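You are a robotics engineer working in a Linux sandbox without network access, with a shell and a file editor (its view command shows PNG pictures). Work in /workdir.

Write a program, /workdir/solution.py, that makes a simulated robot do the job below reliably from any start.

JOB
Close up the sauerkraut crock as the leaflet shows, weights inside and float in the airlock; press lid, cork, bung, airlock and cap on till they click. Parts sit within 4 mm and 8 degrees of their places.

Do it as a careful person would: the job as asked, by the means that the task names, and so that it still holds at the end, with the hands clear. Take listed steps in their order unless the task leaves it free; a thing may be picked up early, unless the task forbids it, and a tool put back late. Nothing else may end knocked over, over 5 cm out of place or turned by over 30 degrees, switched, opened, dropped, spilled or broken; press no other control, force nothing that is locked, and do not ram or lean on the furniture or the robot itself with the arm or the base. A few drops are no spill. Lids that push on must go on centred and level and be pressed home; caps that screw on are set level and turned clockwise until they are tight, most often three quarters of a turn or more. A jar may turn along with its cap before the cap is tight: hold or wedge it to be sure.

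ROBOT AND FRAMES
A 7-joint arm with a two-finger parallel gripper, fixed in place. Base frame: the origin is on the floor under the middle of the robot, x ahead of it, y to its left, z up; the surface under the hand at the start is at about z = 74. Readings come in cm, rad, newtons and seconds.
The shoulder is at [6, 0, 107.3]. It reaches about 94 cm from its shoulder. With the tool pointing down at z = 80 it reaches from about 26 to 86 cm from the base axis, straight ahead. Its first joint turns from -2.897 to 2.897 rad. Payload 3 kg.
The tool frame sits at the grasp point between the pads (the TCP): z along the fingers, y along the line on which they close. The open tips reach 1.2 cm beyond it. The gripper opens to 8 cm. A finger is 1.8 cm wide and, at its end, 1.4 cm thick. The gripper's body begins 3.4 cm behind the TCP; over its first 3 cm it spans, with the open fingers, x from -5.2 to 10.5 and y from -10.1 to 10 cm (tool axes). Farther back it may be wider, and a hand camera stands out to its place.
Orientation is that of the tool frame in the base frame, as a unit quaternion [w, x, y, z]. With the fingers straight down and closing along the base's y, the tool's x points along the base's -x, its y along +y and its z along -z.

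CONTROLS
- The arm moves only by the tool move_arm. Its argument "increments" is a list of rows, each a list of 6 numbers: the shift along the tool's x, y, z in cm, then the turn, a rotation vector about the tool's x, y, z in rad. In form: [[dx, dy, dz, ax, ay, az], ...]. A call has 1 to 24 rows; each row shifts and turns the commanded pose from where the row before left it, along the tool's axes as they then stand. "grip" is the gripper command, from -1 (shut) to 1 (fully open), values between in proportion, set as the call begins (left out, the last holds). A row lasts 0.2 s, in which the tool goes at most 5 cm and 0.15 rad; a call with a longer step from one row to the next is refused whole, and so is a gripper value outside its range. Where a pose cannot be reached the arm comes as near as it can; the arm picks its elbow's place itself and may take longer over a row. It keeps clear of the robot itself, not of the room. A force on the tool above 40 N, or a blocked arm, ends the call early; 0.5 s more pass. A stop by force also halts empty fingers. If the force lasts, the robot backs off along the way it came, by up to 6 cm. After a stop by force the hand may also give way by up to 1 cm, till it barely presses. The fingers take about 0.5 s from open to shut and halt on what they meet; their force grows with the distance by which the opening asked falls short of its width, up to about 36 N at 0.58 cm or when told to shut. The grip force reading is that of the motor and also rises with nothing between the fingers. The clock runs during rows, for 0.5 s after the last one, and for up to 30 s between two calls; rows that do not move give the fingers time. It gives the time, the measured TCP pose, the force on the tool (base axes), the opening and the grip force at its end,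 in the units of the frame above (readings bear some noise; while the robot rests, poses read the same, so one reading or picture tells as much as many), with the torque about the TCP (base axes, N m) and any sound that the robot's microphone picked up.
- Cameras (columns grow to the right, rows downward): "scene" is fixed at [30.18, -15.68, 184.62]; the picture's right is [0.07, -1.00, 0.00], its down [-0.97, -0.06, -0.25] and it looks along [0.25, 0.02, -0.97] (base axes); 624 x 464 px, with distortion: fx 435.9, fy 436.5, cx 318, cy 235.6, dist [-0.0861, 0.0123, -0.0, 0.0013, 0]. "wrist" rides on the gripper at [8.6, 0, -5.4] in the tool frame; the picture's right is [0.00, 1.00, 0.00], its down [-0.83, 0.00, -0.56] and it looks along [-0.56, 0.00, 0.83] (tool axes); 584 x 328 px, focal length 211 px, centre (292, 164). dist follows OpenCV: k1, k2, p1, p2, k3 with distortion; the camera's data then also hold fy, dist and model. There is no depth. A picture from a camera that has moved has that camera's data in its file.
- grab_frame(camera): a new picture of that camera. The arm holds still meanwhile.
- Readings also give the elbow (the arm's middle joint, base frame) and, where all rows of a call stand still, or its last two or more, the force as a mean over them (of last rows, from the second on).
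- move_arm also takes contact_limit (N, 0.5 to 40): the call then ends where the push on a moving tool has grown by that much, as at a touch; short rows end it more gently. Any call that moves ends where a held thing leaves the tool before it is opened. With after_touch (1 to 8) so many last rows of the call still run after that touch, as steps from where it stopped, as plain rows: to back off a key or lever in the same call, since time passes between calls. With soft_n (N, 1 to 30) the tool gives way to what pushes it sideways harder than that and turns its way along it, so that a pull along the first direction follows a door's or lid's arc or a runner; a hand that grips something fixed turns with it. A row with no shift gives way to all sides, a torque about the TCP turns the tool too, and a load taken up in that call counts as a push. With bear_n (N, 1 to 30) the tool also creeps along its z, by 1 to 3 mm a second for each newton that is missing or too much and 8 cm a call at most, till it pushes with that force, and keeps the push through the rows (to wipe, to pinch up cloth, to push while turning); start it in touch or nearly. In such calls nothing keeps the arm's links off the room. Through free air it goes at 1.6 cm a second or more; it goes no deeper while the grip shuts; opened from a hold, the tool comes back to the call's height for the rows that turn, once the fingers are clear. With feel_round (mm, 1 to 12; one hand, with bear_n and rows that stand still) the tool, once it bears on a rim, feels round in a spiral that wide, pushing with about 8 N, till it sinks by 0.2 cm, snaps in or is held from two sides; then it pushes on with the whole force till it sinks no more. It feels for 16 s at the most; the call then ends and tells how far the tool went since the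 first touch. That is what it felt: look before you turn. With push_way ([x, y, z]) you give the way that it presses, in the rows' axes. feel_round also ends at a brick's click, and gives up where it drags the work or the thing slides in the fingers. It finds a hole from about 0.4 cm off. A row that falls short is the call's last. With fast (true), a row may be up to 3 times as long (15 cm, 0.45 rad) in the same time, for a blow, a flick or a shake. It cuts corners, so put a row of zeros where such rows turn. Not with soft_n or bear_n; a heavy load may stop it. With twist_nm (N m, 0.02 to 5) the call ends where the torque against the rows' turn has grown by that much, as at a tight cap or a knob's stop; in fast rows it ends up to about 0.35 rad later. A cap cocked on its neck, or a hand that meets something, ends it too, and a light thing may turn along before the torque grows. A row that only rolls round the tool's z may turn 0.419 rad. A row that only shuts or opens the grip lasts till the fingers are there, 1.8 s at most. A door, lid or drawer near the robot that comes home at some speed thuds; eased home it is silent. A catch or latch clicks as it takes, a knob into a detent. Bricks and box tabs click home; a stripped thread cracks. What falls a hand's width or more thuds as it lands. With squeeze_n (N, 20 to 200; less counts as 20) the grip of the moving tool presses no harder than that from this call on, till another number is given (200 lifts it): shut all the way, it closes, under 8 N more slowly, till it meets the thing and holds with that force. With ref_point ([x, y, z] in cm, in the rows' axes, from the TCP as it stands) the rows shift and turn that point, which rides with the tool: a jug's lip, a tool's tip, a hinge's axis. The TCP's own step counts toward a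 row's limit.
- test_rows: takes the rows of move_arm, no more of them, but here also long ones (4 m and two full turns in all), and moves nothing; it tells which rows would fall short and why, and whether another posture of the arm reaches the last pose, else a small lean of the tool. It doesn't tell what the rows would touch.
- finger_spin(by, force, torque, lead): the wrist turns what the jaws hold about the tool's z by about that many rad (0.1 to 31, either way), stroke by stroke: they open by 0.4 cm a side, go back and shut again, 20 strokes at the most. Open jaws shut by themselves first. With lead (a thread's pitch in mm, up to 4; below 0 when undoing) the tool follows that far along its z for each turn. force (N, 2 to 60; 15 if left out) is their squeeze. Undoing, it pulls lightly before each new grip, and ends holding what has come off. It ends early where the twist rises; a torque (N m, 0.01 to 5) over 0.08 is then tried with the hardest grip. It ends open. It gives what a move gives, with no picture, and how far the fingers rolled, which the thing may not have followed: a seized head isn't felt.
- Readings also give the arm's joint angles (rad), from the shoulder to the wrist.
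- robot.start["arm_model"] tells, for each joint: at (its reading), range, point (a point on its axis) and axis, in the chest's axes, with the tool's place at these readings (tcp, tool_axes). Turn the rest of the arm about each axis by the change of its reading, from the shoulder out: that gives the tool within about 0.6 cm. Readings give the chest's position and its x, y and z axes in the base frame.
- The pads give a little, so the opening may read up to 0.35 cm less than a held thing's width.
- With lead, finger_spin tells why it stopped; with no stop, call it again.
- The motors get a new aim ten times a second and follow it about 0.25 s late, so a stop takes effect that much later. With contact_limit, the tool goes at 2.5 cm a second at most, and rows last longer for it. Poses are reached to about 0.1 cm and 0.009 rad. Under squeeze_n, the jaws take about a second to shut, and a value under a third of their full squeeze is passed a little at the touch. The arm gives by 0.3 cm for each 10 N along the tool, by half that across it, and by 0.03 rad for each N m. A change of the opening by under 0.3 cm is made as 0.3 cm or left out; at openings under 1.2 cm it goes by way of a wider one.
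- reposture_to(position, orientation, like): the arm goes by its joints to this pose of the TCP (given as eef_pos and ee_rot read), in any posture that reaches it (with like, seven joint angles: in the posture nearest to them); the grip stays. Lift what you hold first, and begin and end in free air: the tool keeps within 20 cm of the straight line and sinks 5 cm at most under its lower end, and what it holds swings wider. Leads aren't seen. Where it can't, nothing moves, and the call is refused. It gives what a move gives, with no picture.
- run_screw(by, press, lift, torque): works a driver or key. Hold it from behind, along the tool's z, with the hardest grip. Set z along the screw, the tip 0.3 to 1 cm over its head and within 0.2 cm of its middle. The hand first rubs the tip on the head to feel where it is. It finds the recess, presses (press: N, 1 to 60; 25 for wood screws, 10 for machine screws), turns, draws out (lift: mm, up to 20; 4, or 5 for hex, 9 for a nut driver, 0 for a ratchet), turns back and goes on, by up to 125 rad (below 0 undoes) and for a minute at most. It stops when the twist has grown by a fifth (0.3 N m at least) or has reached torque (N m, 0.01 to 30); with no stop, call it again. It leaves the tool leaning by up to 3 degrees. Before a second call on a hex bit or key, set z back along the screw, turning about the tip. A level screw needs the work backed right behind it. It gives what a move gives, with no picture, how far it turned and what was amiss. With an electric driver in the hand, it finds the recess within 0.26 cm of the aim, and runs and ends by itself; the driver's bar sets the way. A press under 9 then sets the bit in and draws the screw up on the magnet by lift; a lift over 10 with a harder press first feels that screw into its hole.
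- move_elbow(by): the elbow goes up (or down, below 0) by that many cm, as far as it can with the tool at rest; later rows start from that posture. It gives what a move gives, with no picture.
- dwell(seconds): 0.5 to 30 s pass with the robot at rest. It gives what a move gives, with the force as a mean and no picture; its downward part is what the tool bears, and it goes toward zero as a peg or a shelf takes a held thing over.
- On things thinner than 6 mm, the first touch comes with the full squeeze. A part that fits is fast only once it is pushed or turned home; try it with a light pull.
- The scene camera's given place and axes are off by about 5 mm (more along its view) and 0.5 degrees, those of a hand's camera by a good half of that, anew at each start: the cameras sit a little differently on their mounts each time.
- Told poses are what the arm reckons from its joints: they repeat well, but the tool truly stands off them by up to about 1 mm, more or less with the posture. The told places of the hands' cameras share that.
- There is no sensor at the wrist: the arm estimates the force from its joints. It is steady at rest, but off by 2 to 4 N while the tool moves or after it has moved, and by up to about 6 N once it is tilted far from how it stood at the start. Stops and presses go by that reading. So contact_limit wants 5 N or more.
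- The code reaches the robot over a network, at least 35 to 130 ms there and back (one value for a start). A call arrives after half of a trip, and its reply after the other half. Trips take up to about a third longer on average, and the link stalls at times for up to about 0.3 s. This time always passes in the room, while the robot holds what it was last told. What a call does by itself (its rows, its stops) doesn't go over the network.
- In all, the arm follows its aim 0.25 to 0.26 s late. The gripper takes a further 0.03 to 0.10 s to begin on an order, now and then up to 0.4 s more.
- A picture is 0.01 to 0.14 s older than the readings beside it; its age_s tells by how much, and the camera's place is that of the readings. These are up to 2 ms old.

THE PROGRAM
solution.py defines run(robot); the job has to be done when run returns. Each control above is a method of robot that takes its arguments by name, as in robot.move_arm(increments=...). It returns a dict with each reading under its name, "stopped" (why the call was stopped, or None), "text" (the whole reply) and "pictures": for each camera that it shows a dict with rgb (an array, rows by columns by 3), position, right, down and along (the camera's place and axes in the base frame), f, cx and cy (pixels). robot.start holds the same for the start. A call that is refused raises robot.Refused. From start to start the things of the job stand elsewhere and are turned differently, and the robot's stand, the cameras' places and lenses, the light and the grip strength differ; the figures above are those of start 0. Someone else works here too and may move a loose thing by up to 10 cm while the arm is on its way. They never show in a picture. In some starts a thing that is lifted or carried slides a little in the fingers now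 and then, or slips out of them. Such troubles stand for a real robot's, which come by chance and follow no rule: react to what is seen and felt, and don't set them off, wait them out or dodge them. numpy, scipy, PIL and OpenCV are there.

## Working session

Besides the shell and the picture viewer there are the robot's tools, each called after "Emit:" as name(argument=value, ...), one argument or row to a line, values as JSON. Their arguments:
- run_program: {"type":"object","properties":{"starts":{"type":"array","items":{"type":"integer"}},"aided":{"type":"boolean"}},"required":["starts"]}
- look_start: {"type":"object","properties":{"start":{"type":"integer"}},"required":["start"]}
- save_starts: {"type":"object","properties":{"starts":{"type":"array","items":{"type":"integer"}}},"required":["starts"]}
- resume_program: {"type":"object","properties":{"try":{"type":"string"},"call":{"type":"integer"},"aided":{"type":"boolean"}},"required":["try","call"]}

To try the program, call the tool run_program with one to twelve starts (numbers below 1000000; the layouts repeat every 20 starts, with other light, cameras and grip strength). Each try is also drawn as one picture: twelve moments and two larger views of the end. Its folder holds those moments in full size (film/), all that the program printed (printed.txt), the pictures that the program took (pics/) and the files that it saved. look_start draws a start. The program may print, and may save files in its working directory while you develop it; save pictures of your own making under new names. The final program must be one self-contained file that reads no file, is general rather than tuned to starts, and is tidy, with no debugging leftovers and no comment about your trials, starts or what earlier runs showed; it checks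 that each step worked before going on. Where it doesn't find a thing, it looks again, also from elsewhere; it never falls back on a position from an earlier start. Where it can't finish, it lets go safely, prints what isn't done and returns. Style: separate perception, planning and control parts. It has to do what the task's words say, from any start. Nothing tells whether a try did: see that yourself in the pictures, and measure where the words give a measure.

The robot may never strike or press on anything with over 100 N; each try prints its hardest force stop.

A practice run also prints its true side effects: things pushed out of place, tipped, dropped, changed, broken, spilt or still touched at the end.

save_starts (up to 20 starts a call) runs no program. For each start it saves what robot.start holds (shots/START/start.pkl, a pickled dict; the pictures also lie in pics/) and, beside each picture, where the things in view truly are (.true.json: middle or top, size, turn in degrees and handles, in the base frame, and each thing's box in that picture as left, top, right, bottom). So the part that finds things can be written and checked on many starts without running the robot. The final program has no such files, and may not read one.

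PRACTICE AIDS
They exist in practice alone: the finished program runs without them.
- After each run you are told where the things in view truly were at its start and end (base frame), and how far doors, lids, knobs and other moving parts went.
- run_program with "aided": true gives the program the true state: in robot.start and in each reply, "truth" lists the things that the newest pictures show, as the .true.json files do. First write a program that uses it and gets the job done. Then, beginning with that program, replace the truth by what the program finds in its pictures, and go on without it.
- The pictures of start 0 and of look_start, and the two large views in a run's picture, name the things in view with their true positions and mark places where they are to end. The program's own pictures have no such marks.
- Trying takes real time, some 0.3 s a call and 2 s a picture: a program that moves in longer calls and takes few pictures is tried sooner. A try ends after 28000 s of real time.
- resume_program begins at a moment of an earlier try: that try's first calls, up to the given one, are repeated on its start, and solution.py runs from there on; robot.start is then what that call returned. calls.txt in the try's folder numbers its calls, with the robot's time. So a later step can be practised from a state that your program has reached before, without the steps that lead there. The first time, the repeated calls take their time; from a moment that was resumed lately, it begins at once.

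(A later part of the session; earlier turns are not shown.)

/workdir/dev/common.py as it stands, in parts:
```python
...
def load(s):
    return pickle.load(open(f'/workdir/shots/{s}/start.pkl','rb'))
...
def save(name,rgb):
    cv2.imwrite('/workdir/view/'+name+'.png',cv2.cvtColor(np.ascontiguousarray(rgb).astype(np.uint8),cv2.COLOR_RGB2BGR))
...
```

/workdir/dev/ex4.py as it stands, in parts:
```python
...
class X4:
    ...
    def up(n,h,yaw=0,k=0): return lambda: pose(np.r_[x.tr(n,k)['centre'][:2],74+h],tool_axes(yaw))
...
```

```bash
cd /workdir && cat src/40_kin.py dev/common.py dev/lib0.py dev/x4lib.py
```

```text
# ======================================================================================
# Planning
# ======================================================================================


def turns(axis, angles):
    """Rotation matrices about one axis for many angles."""
    K = np.cross(np.eye(3), axis)
    return np.eye(3) + np.sin(angles)[:, None, None] * K + (1 - np.cos(angles))[:, None, None] * (K @ K)


class Kinematics:
    """Forward and inverse kinematics, for many postures at a time."""

    def __init__(self, start):
        model = start["arm_model"]
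        chest = pose(start["chest position"], np.array(start["chest axes"]).T)
        self.home = np.array(model["at"])
        self.low, self.high = np.array(model["range"]).T
        self.points = apply(chest, model["point"])
        self.axes = unit(np.array(model["axis"]) @ chest[:3, :3].T)
        self.tool = chest @ pose(model["tcp"], Rotation.from_matrix(np.array(model["tool_axes"]).T).as_matrix())
        self.shoulder = self.points[0]

    def forward(self, q):
        """Tool poses, and a point on and the direction of each joint's axis."""
        R, t = np.tile(np.eye(3), (len(q), 1, 1)), np.zeros((len(q), 3))
        points, axes = [], []
        for j in range(7):
            points.append(R @ self.points[j] + t)
            axes.append(R @ self.axes[j])
            R = R @ turns(self.axes[j], q[:, j] - self.home[j])
            t = points[-1] - R @ self.points[j]
        T = np.tile(np.eye(4), (len(q), 1, 1))
        T[:, :3, :3], T[:, :3, 3] = R, t
        return T @ self.tool, np.stack(points, 1), np.stack(axes, 1)

    def seeds(self, poses):
        """Elbow-up postures that face the poses."""
        q = np.tile([0.0, 0.4, 0.0, 1.8, 0.0, 0.9, 0.0], (len(poses), 1))
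        wrist = poses[:, :3, 3] - 20 * poses[:, :3, 2] - self.shoulder
        q[:, 0] = np.arctan2(wrist[:, 1], wrist[:, 0])
        side = poses[:, :3, 1]
        middle = (self.low[6] + self.high[6]) / 2
        q[:, 6] = middle + wrap(q[:, 0] - np.arctan2(-side[:, 0], side[:, 1]) - middle)
        return np.clip(q, self.low + 0.1, self.high - 0.1)

    def inverse(self, poses, q=None, rounds=60):
        """Postures for the poses, with the elbow up and away from the limits; and which ones arrive."""
        poses = np.asarray(poses)
        q = self.seeds(poses) if q is None else np.array(np.broadcast_to(q, (len(poses), 7)))
        for k in range(rounds + 1):
            T, points, axes = self.forward(q)
            turn = Rotation.from_matrix(poses[:, :3, :3] @ T[:, :3, :3].transpose(0, 2, 1)).as_rotvec()
            error = np.c_[(poses[:, :3, 3] - T[:, :3, 3]) / 30, turn]
            if k == rounds:
                return q, norm(error, axis=1) < 2e-3
            J = np.concatenate([np.cross(axes, T[:, None, :3, 3] - points) / 30, axes], axis=2)
            solver = J @ np.linalg.inv(J.transpose(0, 2, 1) @ J + 2e-3 * np.eye(6))
            wish = np.maximum(self.low + 0.4 - q, 0) - np.maximum(q - self.high + 0.4, 0)
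            wish[:, 2] -= 0.5 * q[:, 2]
            wish *= 0.6 * (k < rounds - 12)
            step = wish + np.einsum("nij,nj->ni", solver, error - np.einsum("nij,ni->nj", J, wish))
            step *= np.minimum(1, 0.3 / (np.abs(step).max(axis=1, keepdims=True) + 1e-9))
            q = np.clip(q + step, self.low + 0.06, self.high - 0.06)

    def strain(self, q):
        """How awkward postures are: near a limit, stretched out, or with the elbow to the side."""
        room = np.minimum(q - self.low, self.high - q)
        return (np.sum((np.maximum(0.45 - room, 0) / 0.3) ** 2, axis=-1)
                + (np.maximum(0.6 - q[..., 3], 0) / 0.3) ** 2 + 0.5 * q[..., 2] ** 2)


def hand_boxes(opening):
    """The hand as boxes in the tool frame: (low corner, high corner), fingers first."""
    half = opening / 2
    finger = [((-0.9, half, -0.9), (0.9, half + 1.45, 1.28)),
              ((-1.0, half + 0.7, -2.2), (1.0, half + 2.1, -0.9)),
              ((-1.1, half + 0.2, -3.4), (1.1, half + 2.7, -2.2))]
    other = [((a[0], -b[1], a[2]), (b[0], -a[1], b[2])) for a, b in finger]
    body = [((-3.0, -10.1, -4.5), (3.0, 10.1, -3.4)),
            ((-5.2, -10.1, -13.0), (5.2, 10.1, -4.5)),
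            ((5.0, -3.0, -10.0), (9.8, 3.0, -4.9)),
            ((5.0, -3.0, -10.0), (11.0, 3.0, -6.3))]
    return np.array(finger + other + body)


def box_distances(boxes, points):
    """Signed distance from each box to the nearest of the points."""
    if not len(points):
        return np.full(len(boxes), 9.0)
    out = np.abs(points[None] - boxes.mean(axis=1)[:, None]) - (boxes[:, 1] - boxes[:, 0])[:, None] / 2
    return (norm(np.maximum(out, 0), axis=2) + np.minimum(out.max(axis=2), 0)).min(axis=1)

import pickle, json, numpy as np, cv2
def load(s):
    return pickle.load(open(f'/workdir/shots/{s}/start.pkl','rb'))
def truth(s,cam='scene'):
    return json.load(open(f'/workdir/shots/{s}/pics/000_{cam}.true.json'))['things']
def save(name,rgb):
    cv2.imwrite('/workdir/view/'+name+'.png',cv2.cvtColor(np.ascontiguousarray(rgb).astype(np.uint8),cv2.COLOR_RGB2BGR))
def up(im,k,interp=cv2.INTER_CUBIC): return cv2.resize(im,None,fx=k,fy=k,interpolation=interp)
import numpy as np, cv2, pickle, time
from scipy.spatial.transform import Rotation as Rot
np.set_printoptions(precision=2,suppress=True,linewidth=200)
def unit(v):
    v=np.asarray(v,float); return v/np.linalg.norm(v)
def q2m(q): return Rot.from_quat([q[1],q[2],q[3],q[0]]).as_matrix()
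def m2q(R):
    x,y,z,w=Rot.from_matrix(R).as_quat(); return [float(w),float(x),float(y),float(z)]
def rot(v): return Rot.from_rotvec(np.asarray(v,float)).as_matrix()
def rv(R): return Rot.from_matrix(R).as_rotvec()
def rz(a): return rot([0,0,a])
DOWN=np.diag([-1.,1,-1])
def tool(yaw,pitch=0,roll=0):
    # yaw: heading; pitch>0 leans the fingers forward along heading
    return rz(yaw)@rot([0,-pitch,0])@rot([roll,0,0])@DOWN
class Kin:
    def __init__(s,start):
        m=start['arm_model']; s.at=np.array(m['at']); s.lo,s.hi=np.array(m['range']).T
        s.c=np.array(start['chest position']); s.pt=np.array(m['point'])+s.c
        s.ax=np.array([unit(a) for a in m['axis']]); s.tcp=np.array(m['tcp'])+s.c
        s.R0=Rot.from_matrix(np.array(m['tool_axes']).T).as_matrix()
    def fk(s,q):
        R=np.eye(3); t=np.zeros(3); P=[];A=[]
        for i in range(7):
            p=R@s.pt[i]+t; a=R@s.ax[i]; P.append(p);A.append(a)
            Q=cv2.Rodrigues(a*(q[i]-s.at[i]))[0]; R=Q@R; t=Q@(t-p)+p
        return R@s.tcp+t,R@s.R0,np.array(P),np.array(A)
    def ik(s,p,R,q0,n=80):
        q=np.array(q0,float)
        for k in range(n):
            x,M,P,A=s.fk(q); e=np.r_[(p-x)/30,cv2.Rodrigues(R@M.T)[0].ravel()]
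            if np.linalg.norm(e)<3e-4: return q
            J=np.vstack([np.cross(A,x-P).T/30,A.T])
            d=J.T@np.linalg.solve(J@J.T+1e-3*np.eye(6),e)
            q=np.clip(q+d*min(1,0.3/np.abs(d).max()),s.lo+.03,s.hi-.03)
        return None
class Arm:
    def __init__(s,robot):
        s.r=robot; s.last=robot.start; s.log=[]; s.truth=robot.start.get('truth')
    @property
    def p(s): return np.array(s.last['eef_pos'])
    @property
    def R(s): return q2m(s.last['ee_rot'])
    @property
    def q(s): return np.array(s.last['joint angles'])
    def take(s,o,tag=''):
        if 'eef_pos' in o: s.last=o
        if o.get('truth'): s.truth=o['truth']
        return o
    def show(s,tag):
        o=s.last
        extra=[l for l in o['text'].split('\n') if not l.startswith(('clock','eef_pos','ee_rot','ft_','gripper_','joint','elbow','chest'))]
        print(tag,'t',o['clock'],'p',o['eef_pos'],'F',o['ft_force'],'T',o['ft_torque'],'w',o['gripper_width'],o['gripper_force'],'stop',o['stopped'],extra)
    def rows(s,p,R,step=4.0,astep=0.12):
        p0,R0=s.p,s.R; w=rv(R0.T@R)
        n=int(max(1,np.ceil(np.linalg.norm(p-p0)/step),np.ceil(np.linalg.norm(w)/astep)))
        return [[float(v) for v in np.r_[(R0@rot(w*i/n)).T@(p-p0)/n,w/n]] for i in range(n)]
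    def go(s,p,R=None,step=4.0,astep=0.12,pad=0,**kw):
        p=np.asarray(p,float); R=s.R if R is None else R
        rows=s.rows(p,R,step,astep)+[[0]*6]*pad
        while rows:
            o=s.take(s.r.move_arm(increments=rows[:24],**kw)); rows=rows[24:]
            if o['stopped']: break
        return o
    def grip(s,w,**kw):
        return s.take(s.r.move_arm(increments=[[0]*6],grip=float(np.clip(w/4-1,-1,1)),**kw))
    def pic(s,tag,cam='wrist'):
        o=s.r.grab_frame(camera=cam)
        if o.get('truth'): s.truth=o['truth']
        d=dict(o['pictures'][cam]); d.update(tag=tag,p=s.p,R=s.R,w=s.last['gripper_width'],truth=o.get('truth'))
        s.log.append(d); return d
    def dump(s): pickle.dump(s.log,open('log.pkl','wb'))
    def thing(s,name,k=0): return [t for t in s.truth if t['name']==name][k]
CAM=np.array([8.6,0,-5.4]); CAMZ=unit([-.56,0,.83])
def view(target,dist,yaw,pitch):
    R=tool(yaw,pitch); return np.asarray(target)-R@(CAM+CAMZ*dist),R
import pickle
NAMES={'sauerkraut crock':'crock','cabbage plate':'plate','crock weight':'weight','airlock float':'float','crock lid':'lid','cork':'cork','rubber bung':'bung','airlock':'airlock','airlock cap':'cap','airlock stand':'stand','leaflet':'leaflet'}
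class X4:
    def __init__(s,robot):
        s.r=robot; s.a=Arm(robot); s.K=Kinematics(robot.start)
    def T(s): return pose(s.a.p,s.a.R)
    def tr(s,n,k=0): return [t for t in s.a.truth if NAMES[t['name']]==n][k]
    def tell(s,*ns):
        for n in ns:
            for t in s.a.truth:
                if NAMES[t['name']]==n: print('      TRUE',n,t['centre'],t['yaw'],t['tilt'],t['foot_top_z'])
    def show(s,tag):
        o=s.a.last
        extra=[l for l in o['text'].split('\n') if not l.startswith(('clock','eef_pos','ee_rot','ft_','gripper_','joint','elbow','chest','stop'))]
        print(tag,'t',o['clock'],'p',o['eef_pos'],'F',o['ft_force'],'w',o['gripper_width'],o['gripper_force'],'stop',(o['stopped'] or '')[:70],extra)
    def go(s,T,tag=None,**kw):
        s.a.go(T[:3,3],T[:3,:3],**kw)
        if tag: s.show(tag)
    def over(s,T,z=100):
        a=s.a; a.go(np.r_[a.p[:2],max(z,a.p[2])]); U=shifted(T,[0,0,z-T[2,3]])
        q=np.repeat(s.K.seeds(T[None]),5,0); q[:,4]=[0,1.2,-1.2,2,-2]; q[:,6]=np.clip(q[:,6]-q[:,4],-3.3,1.8)
        q,g=s.K.inverse([T]*5,q); assert g.any(); q=q[[np.argmin(s.K.strain(q)+99*~g)]]
        q,g=s.K.inverse([U],q)
        a.take(s.r.reposture_to(position=[float(v) for v in U[:3,3]],orientation=m2q(U[:3,:3]),like=[float(v) for v in q[0]]))
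    def pick(s,f,w,squeeze=200):
        T=f(); s.over(T); s.a.grip(min(8,w+2)); s.a.pic('pre'); T=f()
        s.go(T@pose([0,0,-6]),pad=2); s.a.pic('pre'); T=f(); s.go(T@pose([0,0,-6]),pad=1)
        s.go(T,'at',step=0.8,pad=2)
        s.a.take(s.r.move_arm(increments=[[0]*6],grip=-1,squeeze_n=squeeze)); s.show('shut')
        s.go(shifted(s.T(),[0,0,4]),'lifted',step=1,pad=2); s.a.pic('held')
    def down(s,T,deep=1.0,limit=6):
        s.go(shifted(T,[0,0,-deep]),'down',step=0.12,contact_limit=limit)
    def press(s,n=28,**kw):
        way=[float(v) for v in s.a.R.T@-Z]
        s.a.take(s.r.move_arm(increments=[[0]*6]*10,bear_n=n,push_way=way,**kw)); s.show('press')
    def leave(s,w):
        s.a.grip(w); s.show('open'); s.go(s.T()@pose([0,0,-7]),step=1.5,pad=2); s.a.pic('left')
    def thumb(s,p,top,w=0):
        T=pose([p[0],p[1],top+1.28],tool_axes(0)); s.over(T,103); s.a.grip(w); s.go(shifted(T,[0,0,.6]),pad=2); s.down(T); s.press(); s.go(shifted(s.T(),[0,0,7]),pad=2); s.a.pic('pressed')
```

```bash
cd /workdir && cat dev/fitdims.py dev/fitdims2.py dev/ex3.py dev/ex6.py; cat shots/0/pics/000_wrist.true.json | head -60; cat shots/0/pics/000_wrist.json
```

```text
import sys; sys.path.insert(0,'/workdir/dev')
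from common import *
from scipy.optimize import least_squares
for f in ('00_head','10_shapes','40_kin'): exec(open(f'/workdir/src/{f}.py').read())
exec(open('dims.py').read())
np.set_printoptions(precision=3,suppress=True,linewidth=200)
L=pickle.load(open('/workdir/runs/005_start4/log.pkl','rb'))
def camT(d): return pose(d['position'],Rotation.from_matrix(np.array([d['right'],d['down'],d['along']]).T).as_matrix())
def proj(d,C,P):
    Q=apply(inv(C),P); return np.c_[Q[:,0]/Q[:,2]*d['f']+d['cx'],Q[:,1]/Q[:,2]*d['f']+d['cy']]
def tpose(t,shape):
    R=rot(np.radians(t['yaw'])*Z)@rot(np.radians(t['tilt'])*Y)
    return pose(np.array(t['centre'])-R@shape.middle,R)
def feat(rgb):
    l=np.log(cv2.GaussianBlur(rgb.astype(np.float32),(0,0),0.6)/255+0.06)
    return np.dstack([l.mean(2),1.3*(l[...,0]-l[...,1]),0.9*(l[...,1]-l[...,2])])
def overlay(d,C,shape,T,k=440,mark=True):
    P,_=shape.edges(apply(inv(T),C[:3,3]),0.2); uv=proj(d,C,apply(T,P)); c=(uv.min(0)+uv.max(0))/2; r=(uv.max(0)-uv.min(0)).max()*0.62
    s=k/(2*r); M=np.array([[s,0,k/2-s*c[0]],[0,s,k/2-s*c[1]]])
    im=cv2.warpAffine((255*(d['rgb']/255.)**0.75).astype(np.uint8),M,(k,k),flags=cv2.INTER_CUBIC)
    if mark:
        for u in uv@M[:,:2].T+M[:,2]: cv2.circle(im,tuple(int(round(v*16)) for v in u),14,(0,255,255),-1,cv2.LINE_AA,4)
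    return im
def sheet(ims,n):
    ims=list(ims)
    while len(ims)%n: ims.append(0*ims[0])
    return np.vstack([np.hstack(ims[i:i+n]) for i in range(0,len(ims),n)])
if __name__=='__main__':
    ims=[]
    print([d['tag'] for d in L])
    for n in DIMS:
        S=make(n,DIMS[n])
        for d in [d for d in L if d['tag']==n][:2]:
            t=[t for t in d['truth'] if NAMES[t['name']]==n][0]
            ims.append(overlay(d,camT(d),S,tpose(t,S),300))
    save('t',sheet(ims,6))
from fitdims import *
from scipy.spatial import cKDTree
def search(F,uv,n,Lr):
    t=np.c_[-n[:,1],n[:,0]]; s=np.arange(-Lr-1,Lr+1.01,0.5)
    prof=0
    for o in (-1,0,1):
        xy=(uv[:,None]+s[None,:,None]*n[:,None]+o*t[:,None]).astype(np.float32)
        prof=prof+cv2.remap(F,xy[...,0],xy[...,1],cv2.INTER_LINEAR,borderMode=cv2.BORDER_REPLICATE)/3
    g=norm(prof[:,2:]-prof[:,:-2],axis=2); s=s[1:-1]
    pk=np.zeros_like(g); pk[:,1:-1]=g[:,1:-1]*((g[:,1:-1]>=g[:,2:])&(g[:,1:-1]>g[:,:-2]))
    i=(np.sqrt(pk)*np.exp(-0.5*(s/(0.6*Lr))**2)).argmax(1); k=np.arange(len(g)); i=np.clip(i,1,len(s)-2)
    a,b,c=g[k,i-1],g[k,i],g[k,i+1]
    return s[i]+0.5*np.clip(0.5*(a-c)/(a-2*b+c-1e-9),-.5,.5),pk[k,i]
def dense(S,eye):
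    return joined(s.edges(eye,0.03) for s in S.solids)[0]
def lying(n,d,x):
    if n=='cork':
        a=np.arctan((d['r1']-d['r0'])/d['H']); h=(d['r0']+d['r1'])/2*np.cos(a)
    else: a=0;h=d['R']
    R=rot(x[2]*Z)@rot((np.pi/2-a)*Y); return pose(np.array([x[0],x[1],74+h])-R@[0,0,d['H']/2],R)
def P(n,d,x,S):
    if n in('cork','airlock'): return lying(n,d,x)
    R=rot(x[2]*Z); m=np.array([0,3.1,0]) if n=='weight' else np.zeros(3)
    return pose(np.array([x[0],x[1],74])-R@m,R)
for d in L: d['F']=feat(d['rgb'])
cam=np.array([0.,0,0,0,0,0])
def C(d,cam): return camT(d)@pose(cam[:3],rot(cam[3:]/10))
X0={}
for n in DIMS:
    d=[d for d in L if d['tag']==n][-1]; t=[t for t in d['truth'] if NAMES[t['name']]==n][0]
    X0[n]=np.r_[t['centre'][:2],np.radians(t['yaw'])]
X0['airlock'][2]=np.radians(-178+180+90+0); X0['cork'][2]=np.radians(23+180)
def matches(n,dm,x,cam,Lr):
    S=make(n,dm); T=P(n,dm,x,S); out=[]
    for d in L:
        if d['tag']!=n: continue
        c=C(d,cam); eye=apply(inv(T),c[:3,3]); p,t=S.edges(eye,0.12 if S.reach<5 else 0.25)
        uv=proj(d,c,apply(T,p)); dv=proj(d,c,apply(T,p+0.01*t))-uv; nn=unit(np.c_[-dv[:,1],dv[:,0]])
        ok=(uv[:,0]>5)&(uv[:,0]<578)&(uv[:,1]>5)&(uv[:,1]<322)&~((uv[:,1]>215)&(np.abs(uv[:,0]-292)>70))
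        p,uv,nn=p[ok],uv[ok],nn[ok]; o,g=search(d['F'],uv,nn,Lr); ok=g>0.025
        out.append((d,p[ok],(uv+o[:,None]*nn)[ok],nn[ok],np.minimum(1,g[ok]/0.08)))
    return out
def res(n,dm,x,cam,M,same=False):
    S=None if same else make(n,dm); T=P(n,dm,x,S); r=[]
    for d,p,tg,nn,w in M:
        c=C(d,cam)
        if not same:
            D=dense(S,apply(inv(T),c[:3,3])); p=D[cKDTree(D).query(p)[1]]
        r.append(w*np.sum((proj(d,c,apply(T,p))-tg)*nn,1))
    return np.concatenate(r)
def gn(f,x,eps,sig):
    r=f(x); J=np.array([(f(x+eps*e)-f(x-eps*e))/(2*eps) for e in np.eye(len(x))]).T; dx=0*x
    for k in range(8):
        w=1/(1+((r+J@dx)/sig)**2); dx=-np.linalg.solve((J.T*w)@J+1.0*np.eye(len(x)),(J.T*w)@r)
    return x+dx,np.median(np.abs(r+J@dx))
if __name__=='__main__':
    cam=np.array([.25,.35,.1,0,0,0])
    for n in ('cork','airlock'):
        best=[]
        for y in np.arange(0,6.28,0.13):
            x=X0[n].copy(); x[2]=y; best.append((sum(np.sum(m[4]) for m in matches(n,DIMS[n],x,cam,2.5)),y))
        X0[n][2]=max(best)[1]; print(n,np.degrees(X0[n][2]))
    for it,Lr in enumerate((8,6,5,4,3,3,2.5,2,2,2)):
        use=['float','cap','bung','plate','weight','lid','crock']
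        M={n:matches(n,DIMS[n],X0[n],cam,Lr) for n in use}
        def f(v): return np.concatenate([res(n,DIMS[n],np.r_[v[6+2*i:8+2*i],X0[n][2]],v[:6],M[n],True) for i,n in enumerate(use)])
        v,m=gn(f,np.r_[cam,np.concatenate([X0[n][:2] for n in use])],0.01,Lr/4); cam=v[:6]
        for i,n in enumerate(use): X0[n][:2]=v[6+2*i:8+2*i]
        print(Lr,cam,m)
        if it<2: continue
        for n in DIMS:
            Mn=matches(n,DIMS[n],X0[n],cam,Lr); ks=[k for k in DIMS[n] if not(k=='H' or (n,k) in(('airlock','R'),('cap','R'),('plate','R')))]
            def f(v): return res(n,{**DIMS[n],**dict(zip(ks,v[3:]))},v[:3],cam,Mn)
            v,m=gn(f,np.r_[X0[n],[DIMS[n][k] for k in ks]],0.03,Lr/4); X0[n]=v[:3]; DIMS[n].update(zip(ks,v[3:]))
            if it==9: print(n,m,X0[n],{k:round(float(v),2) for k,v in DIMS[n].items()})
    pickle.dump((cam,X0,DIMS),open('dimfit.pkl','wb'))
    ims=[]
    for n in DIMS:
        S=make(n,DIMS[n])
        for d in [d for d in L if d['tag']==n][-3:-1]: ims.append(overlay(d,C(d,cam),S,P(n,DIMS[n],X0[n],S),300))
    save('t',sheet(ims,6))
import pickle
def truth_pose(t,shape):
    yaw=np.radians(t['yaw']); tilt=np.radians(t['tilt'])
    R=rot(yaw*Z)@rot(tilt*Y)
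    return pose(np.array(t['centre'])-R@shape.middle,R)
def run(robot):
    a=Arm(robot); K=Kinematics(robot.start); tr=robot.start['truth']
    S={n:make(n,d) for n,d in DIMS.items()}
    cloud=[apply(truth_pose(t,S[NAMES[t['name']]]),S[NAMES[t['name']]].points) for t in tr if NAMES[t['name']] in S]
    cloud=np.vstack(cloud); B=hand_boxes(8)
    def clear(T):
        c=apply(T,np.vstack([box_corners(*b.T) for b in B]))
        return min(box_distances(B,apply(inv(T),cloud[::3])).min(),c[:,2].min()-74,(83-c[:,0].max()) if c[:,1].min()<-5 else 9)
    def rep(T,q):
        t0=a.last['clock']
        try: a.take(robot.reposture_to(position=[float(v) for v in T[:3,3]],orientation=m2q(T[:3,:3]),like=[float(v) for v in q]))
        except robot.Refused as e: print('refused',e); return False
        print('   rep dt',round(a.last['clock']-t0,1),'dq',a.q-q,'err',a.p-T[:3,3],a.last['stopped'])
        return True
    for t in tr:
        n=NAMES[t['name']]
        if n=='stand' or (n=='weight' and t['centre'][0]>70): continue
        c=np.array(t['centre']); az=np.arctan2(c[1],c[0]-6)
        if n=='crock': c=c+[0,0,4]
        views=[(-1.2,0.0),(1.5,0.5),(3.0,0.0),(0,0.6),(0,-0.55)]
        for dy,pitch in views:
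            ok=False
            for dist in (12,14,16,18,20,23):
                if dist<dict(crock=18,lid=14,plate=14,weight=14).get(n,0): continue
                p,R=view(c,dist,az+dy,pitch); T=pose(p,R); U=shifted(T,[0,0,max(0,97-p[2])])
                q,g=K.inverse([T,U])
                if g.all() and min(clear(between(T,U,s)) for s in (0,.2,.5,1))>1.2: ok=True;break
            if not ok: print(n,dy,pitch,'skip'); continue
            a.go(np.r_[a.p[:2],max(97,a.p[2])])
            if not rep(U,q[1]): continue
            a.go(p,R,pad=2); print(n,dy,pitch,dist,a.last['stopped'],a.q-q[0]); a.pic(n)
    a.dump()
def lying(mid,head,H,slope,z):
    R=rot(head*Z)@rot((np.pi/2-slope)*Y); return pose(np.r_[mid[:2],74+z]-R@[0,0,H/2],R)
def lygrasp(P,alpha,h,lift=0.12):
    if alpha<0: P=P@pose(R=rot(np.pi*Z))
    T=P@pose([0,0,h],tool_axes(0,alpha)); th=angle_between(T[:3,2],-Z)
    T[2,3]=max(T[2,3],74+1.28*np.cos(th)+.87*np.sin(th)+lift)
    return T,inv(P)@T

def run(robot):
    x=X4(robot); a=x.a; a.pic('s'); c=np.array([53.4,1.2,74]); x.tell('cork')
    t=x.tr('cork'); P=lying(t['centre'],180*DEG,2.7,5*DEG,t['centre'][2]-74); G=inv(P)@x.T(); print(G)
    goal=pose(c+[-4.9,0,11.2+2.8],rot(0.6*Z)); T=goal@G; x.over(T); x.go(shifted(T,[0,0,1]),pad=2); a.pic('over'); x.tell('cork'); x.go(shifted(T,[0,0,1]),pad=2)
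    x.down(T,2.0); a.pic('in'); x.tell('cork'); x.leave(4); x.tell('cork')
    x.thumb(goal[:3,3],x.tr('cork')['centre'][2]+1.35); x.tell('cork')
    x.pick(lambda:pose(np.r_[x.tr('bung')['centre'][:2],74+2.9],tool_axes(0.7)),2.6); x.tell('bung')
    T=pose(c+[0,0,11.2+3.6+2.9],tool_axes(0)); x.over(T); x.go(shifted(T,[0,0,1]),pad=2); a.pic('over'); x.go(shifted(T,[0,0,1]),pad=2); x.down(T,2.5); x.tell('bung'); x.press(); x.tell('bung'); x.leave(4.5); x.tell('bung')
    x.thumb(c,x.tr('bung')['centre'][2]+1.45); x.tell('bung')
    P=lying(x.tr('airlock')['centre'],271.6*DEG,8,0,1.8); T,G=lygrasp(P,90*DEG,6)
    x.pick(lambda:T,3.6); x.tell('airlock')
    P=lying([60,-22],180*DEG,8,0,1.8); T=P@G; x.over(T); x.go(shifted(T,[0,0,1]),pad=1); x.go(shifted(T,[0,0,.0]),step=.3,pad=1); x.leave(5.5); x.tell('airlock')
    P=lying(x.tr('airlock')['centre'],180*DEG,8,0,1.8); T,G=lygrasp(P,50*DEG,6)
    x.pick(lambda:T,3.6); x.tell('airlock')
    top=x.tr('bung')['centre'][2]+1.45
    T=pose(np.r_[c[:2],top],rot(0.9*Z))@G; x.over(T,103); x.go(shifted(T,[0,0,1]),pad=2); a.pic('over'); x.tell('airlock'); x.go(shifted(T,[0,0,1]),pad=2)
    x.down(T,3.0); a.pic('in'); x.tell('airlock'); x.press(); x.tell('airlock'); x.leave(6); x.tell('airlock')
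    top=x.tr('airlock')['centre'][2]+4
    x.pick(lambda:pose(np.r_[x.tr('float')['centre'][:2],74+3.2],tool_axes(0.0)),2.2); x.tell('float')
    T=pose(np.r_[c[:2],top+1.45],tool_axes(0)); x.over(T,104); x.go(shifted(T,[0,0,3]),pad=2); a.pic('over'); x.go(shifted(T,[0,0,3]),pad=2); x.go(T,'in',step=.4,pad=2); x.tell('float'); x.leave(4); x.tell('float')
    x.pick(lambda:pose(np.r_[x.tr('cap')['centre'][:2],74+1.42],tool_axes(0.7)),4.3); x.tell('cap')
    T=pose(np.r_[c[:2],top+1.42],tool_axes(0)); x.over(T,104); x.go(shifted(T,[0,0,1]),pad=2); a.pic('over'); x.go(shifted(T,[0,0,1]),pad=2); x.down(T,1.5); x.tell('cap'); x.press(); x.tell('cap'); x.leave(6.5); x.tell('cap')
    x.thumb(c,x.tr('cap')['centre'][2]+.65); x.tell('cap','airlock','float','bung','cork','lid','crock')
    a.dump()
{"time_s": 0.0, "things": [{"name": "sauerkraut crock", "centre": [44.9, -11.8, 80.0], "size": [14.6, 14.6, 12.0], "yaw": -174.0, "tilt": 0, "foot_top_z": [74.0, 86.0], "box": [0, 68, 103, 198]}, {"name": "cabbage plate", "centre": [66.7, -22.7, 76.1], "size": [12.2, 12.2, 4.2], "yaw": -179.0, "tilt": 0, "foot_top_z": [74.0, 78.2], "box": [33, 189, 99, 229]}, {"name": "crock weight", "centre": [53.0, -42.1, 75.6], "size": [12.0, 5.8, 3.2], "yaw": 24.0, "tilt": 0, "foot_top_z": [74.0, 77.2]}, {"name": "crock weight", "centre": [84.9, -1.8, 75.6], "size": [12.0, 5.8, 3.2], "yaw": -61.0, "tilt": 0, "foot_top_z": [74.0, 77.2]}, {"name": "airlock float", "centre": [63.8, 32.9, 75.5], "size": [2.2, 2.2, 3.0], "yaw": 179.0, "tilt": 0, "foot_top_z": [74.0, 77.0], "box": [315, 197, 328, 215]}, {"name": "crock lid", "centre": [66.4, 7.0, 75.8], "size": [15.2, 15.2, 3.6], "yaw": -91.0, "tilt": 0, "foot_top_z": [74.0, 77.6], "box": [162, 184, 236, 237]}, {"name": "cork", "centre": [78.4, 15.8, 74.9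], "size": [2.1, 2.1, 2.7], "yaw": -17.0, "tilt": 85, "foot_top_z": [73.8, 76.1], "box": [243, 240, 253, 252]}, {"name": "rubber bung", "centre": [54.0, 11.8, 75.5], "size": [2.6, 2.6, 2.9], "yaw": 134.0, "tilt": 0, "foot_top_z": [74.0, 76.9], "box": [200, 157, 219, 177]}, {"name": "airlock", "centre": [91.8, 13.9, 75.8], "size": [3.6, 3.6, 8.0], "yaw": 124.0, "tilt": 90, "foot_top_z": [73.8, 77.8], "box": [231, 265, 256, 286]}, {"name": "airlock cap", "centre": [44.5, 10.3, 74.6], "size": [4.3, 4.3, 1.3], "yaw": 118.0, "tilt": 0, "foot_top_z": [74.0, 75.3], "box": [174, 100, 205, 128]}, {"name": "airlock stand", "centre": [72.0, 26.0, 75.3], "size": [7.0, 7.0, 2.6], "yaw": -90.0, "tilt": 0, "foot_top_z": [74.0, 76.6], "box": [272, 216, 304, 245]}]}{"position": [31.9, 26.49, 107.09], "right": [0.0013, 1.0, -0.0017], "down": [0.8274, -0.0002, 0.5616], "along": [0.5616, -0.0021, -0.8274], "f": 210.8, "cx": 292.0, "cy": 164.0, "age_s": 0.031}
```

View /workdir/view/grid0.png

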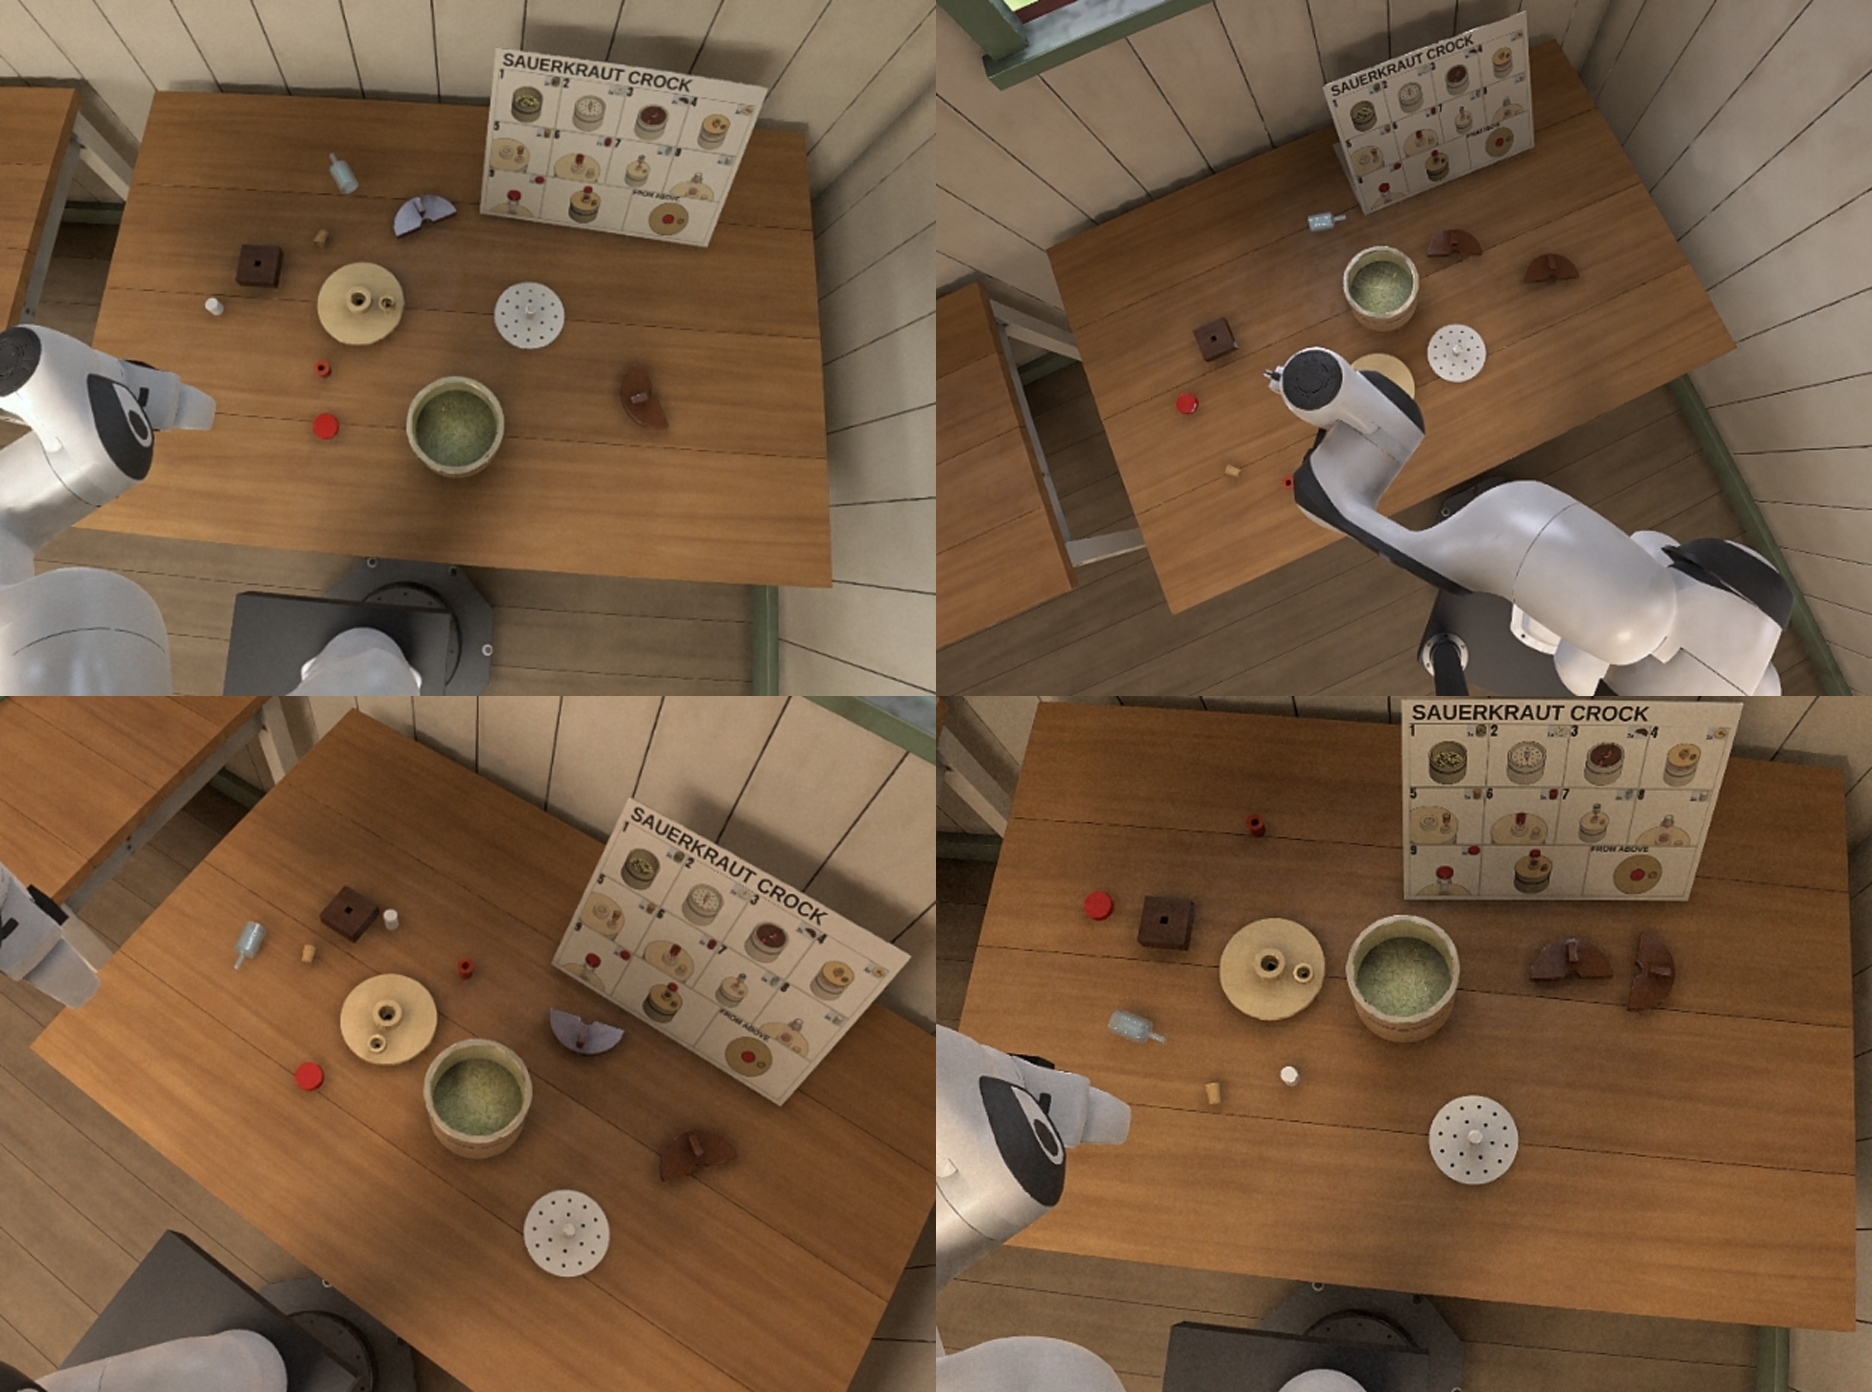

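View /workdir/view/leaf0.png

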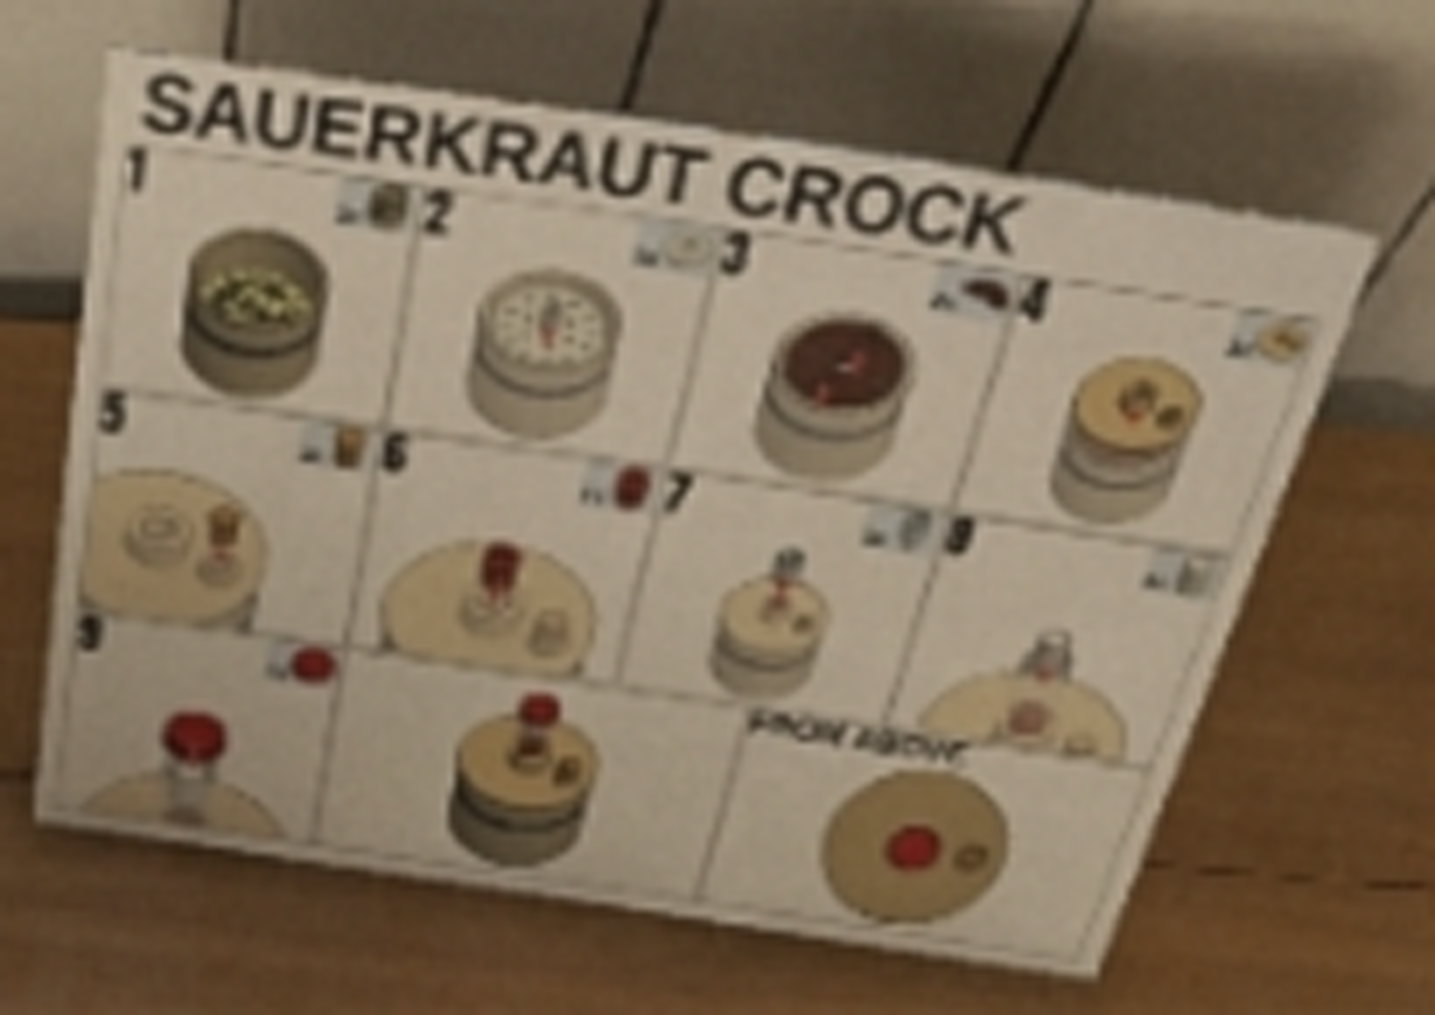

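```bash
cd /workdir/dev && cat > v1.py <<'E'
from fitdims import *
A=pickle.load(open('/workdir/runs/004_start17/log.pkl','rb'))
print([(d['tag'],d['w']) for d in A])
ims=[up((255*(d['rgb'][200:]/255.)**0.7).astype(np.uint8),3) for d in A if d['tag'].startswith(('f','w','g','o'))][:4]
if not ims: ims=[up((255*(d['rgb'][200:]/255.)**0.7).astype(np.uint8),3) for d in A[:7:2]]
save('t',np.vstack(ims))
E
python v1.py
```

```text
[('w8', 8.01), ('w6', 5.99), ('w4', 4.0), ('w3', 3.0), ('w2', 1.99), ('w1', 1.01), ('w0', 0.0)]
```

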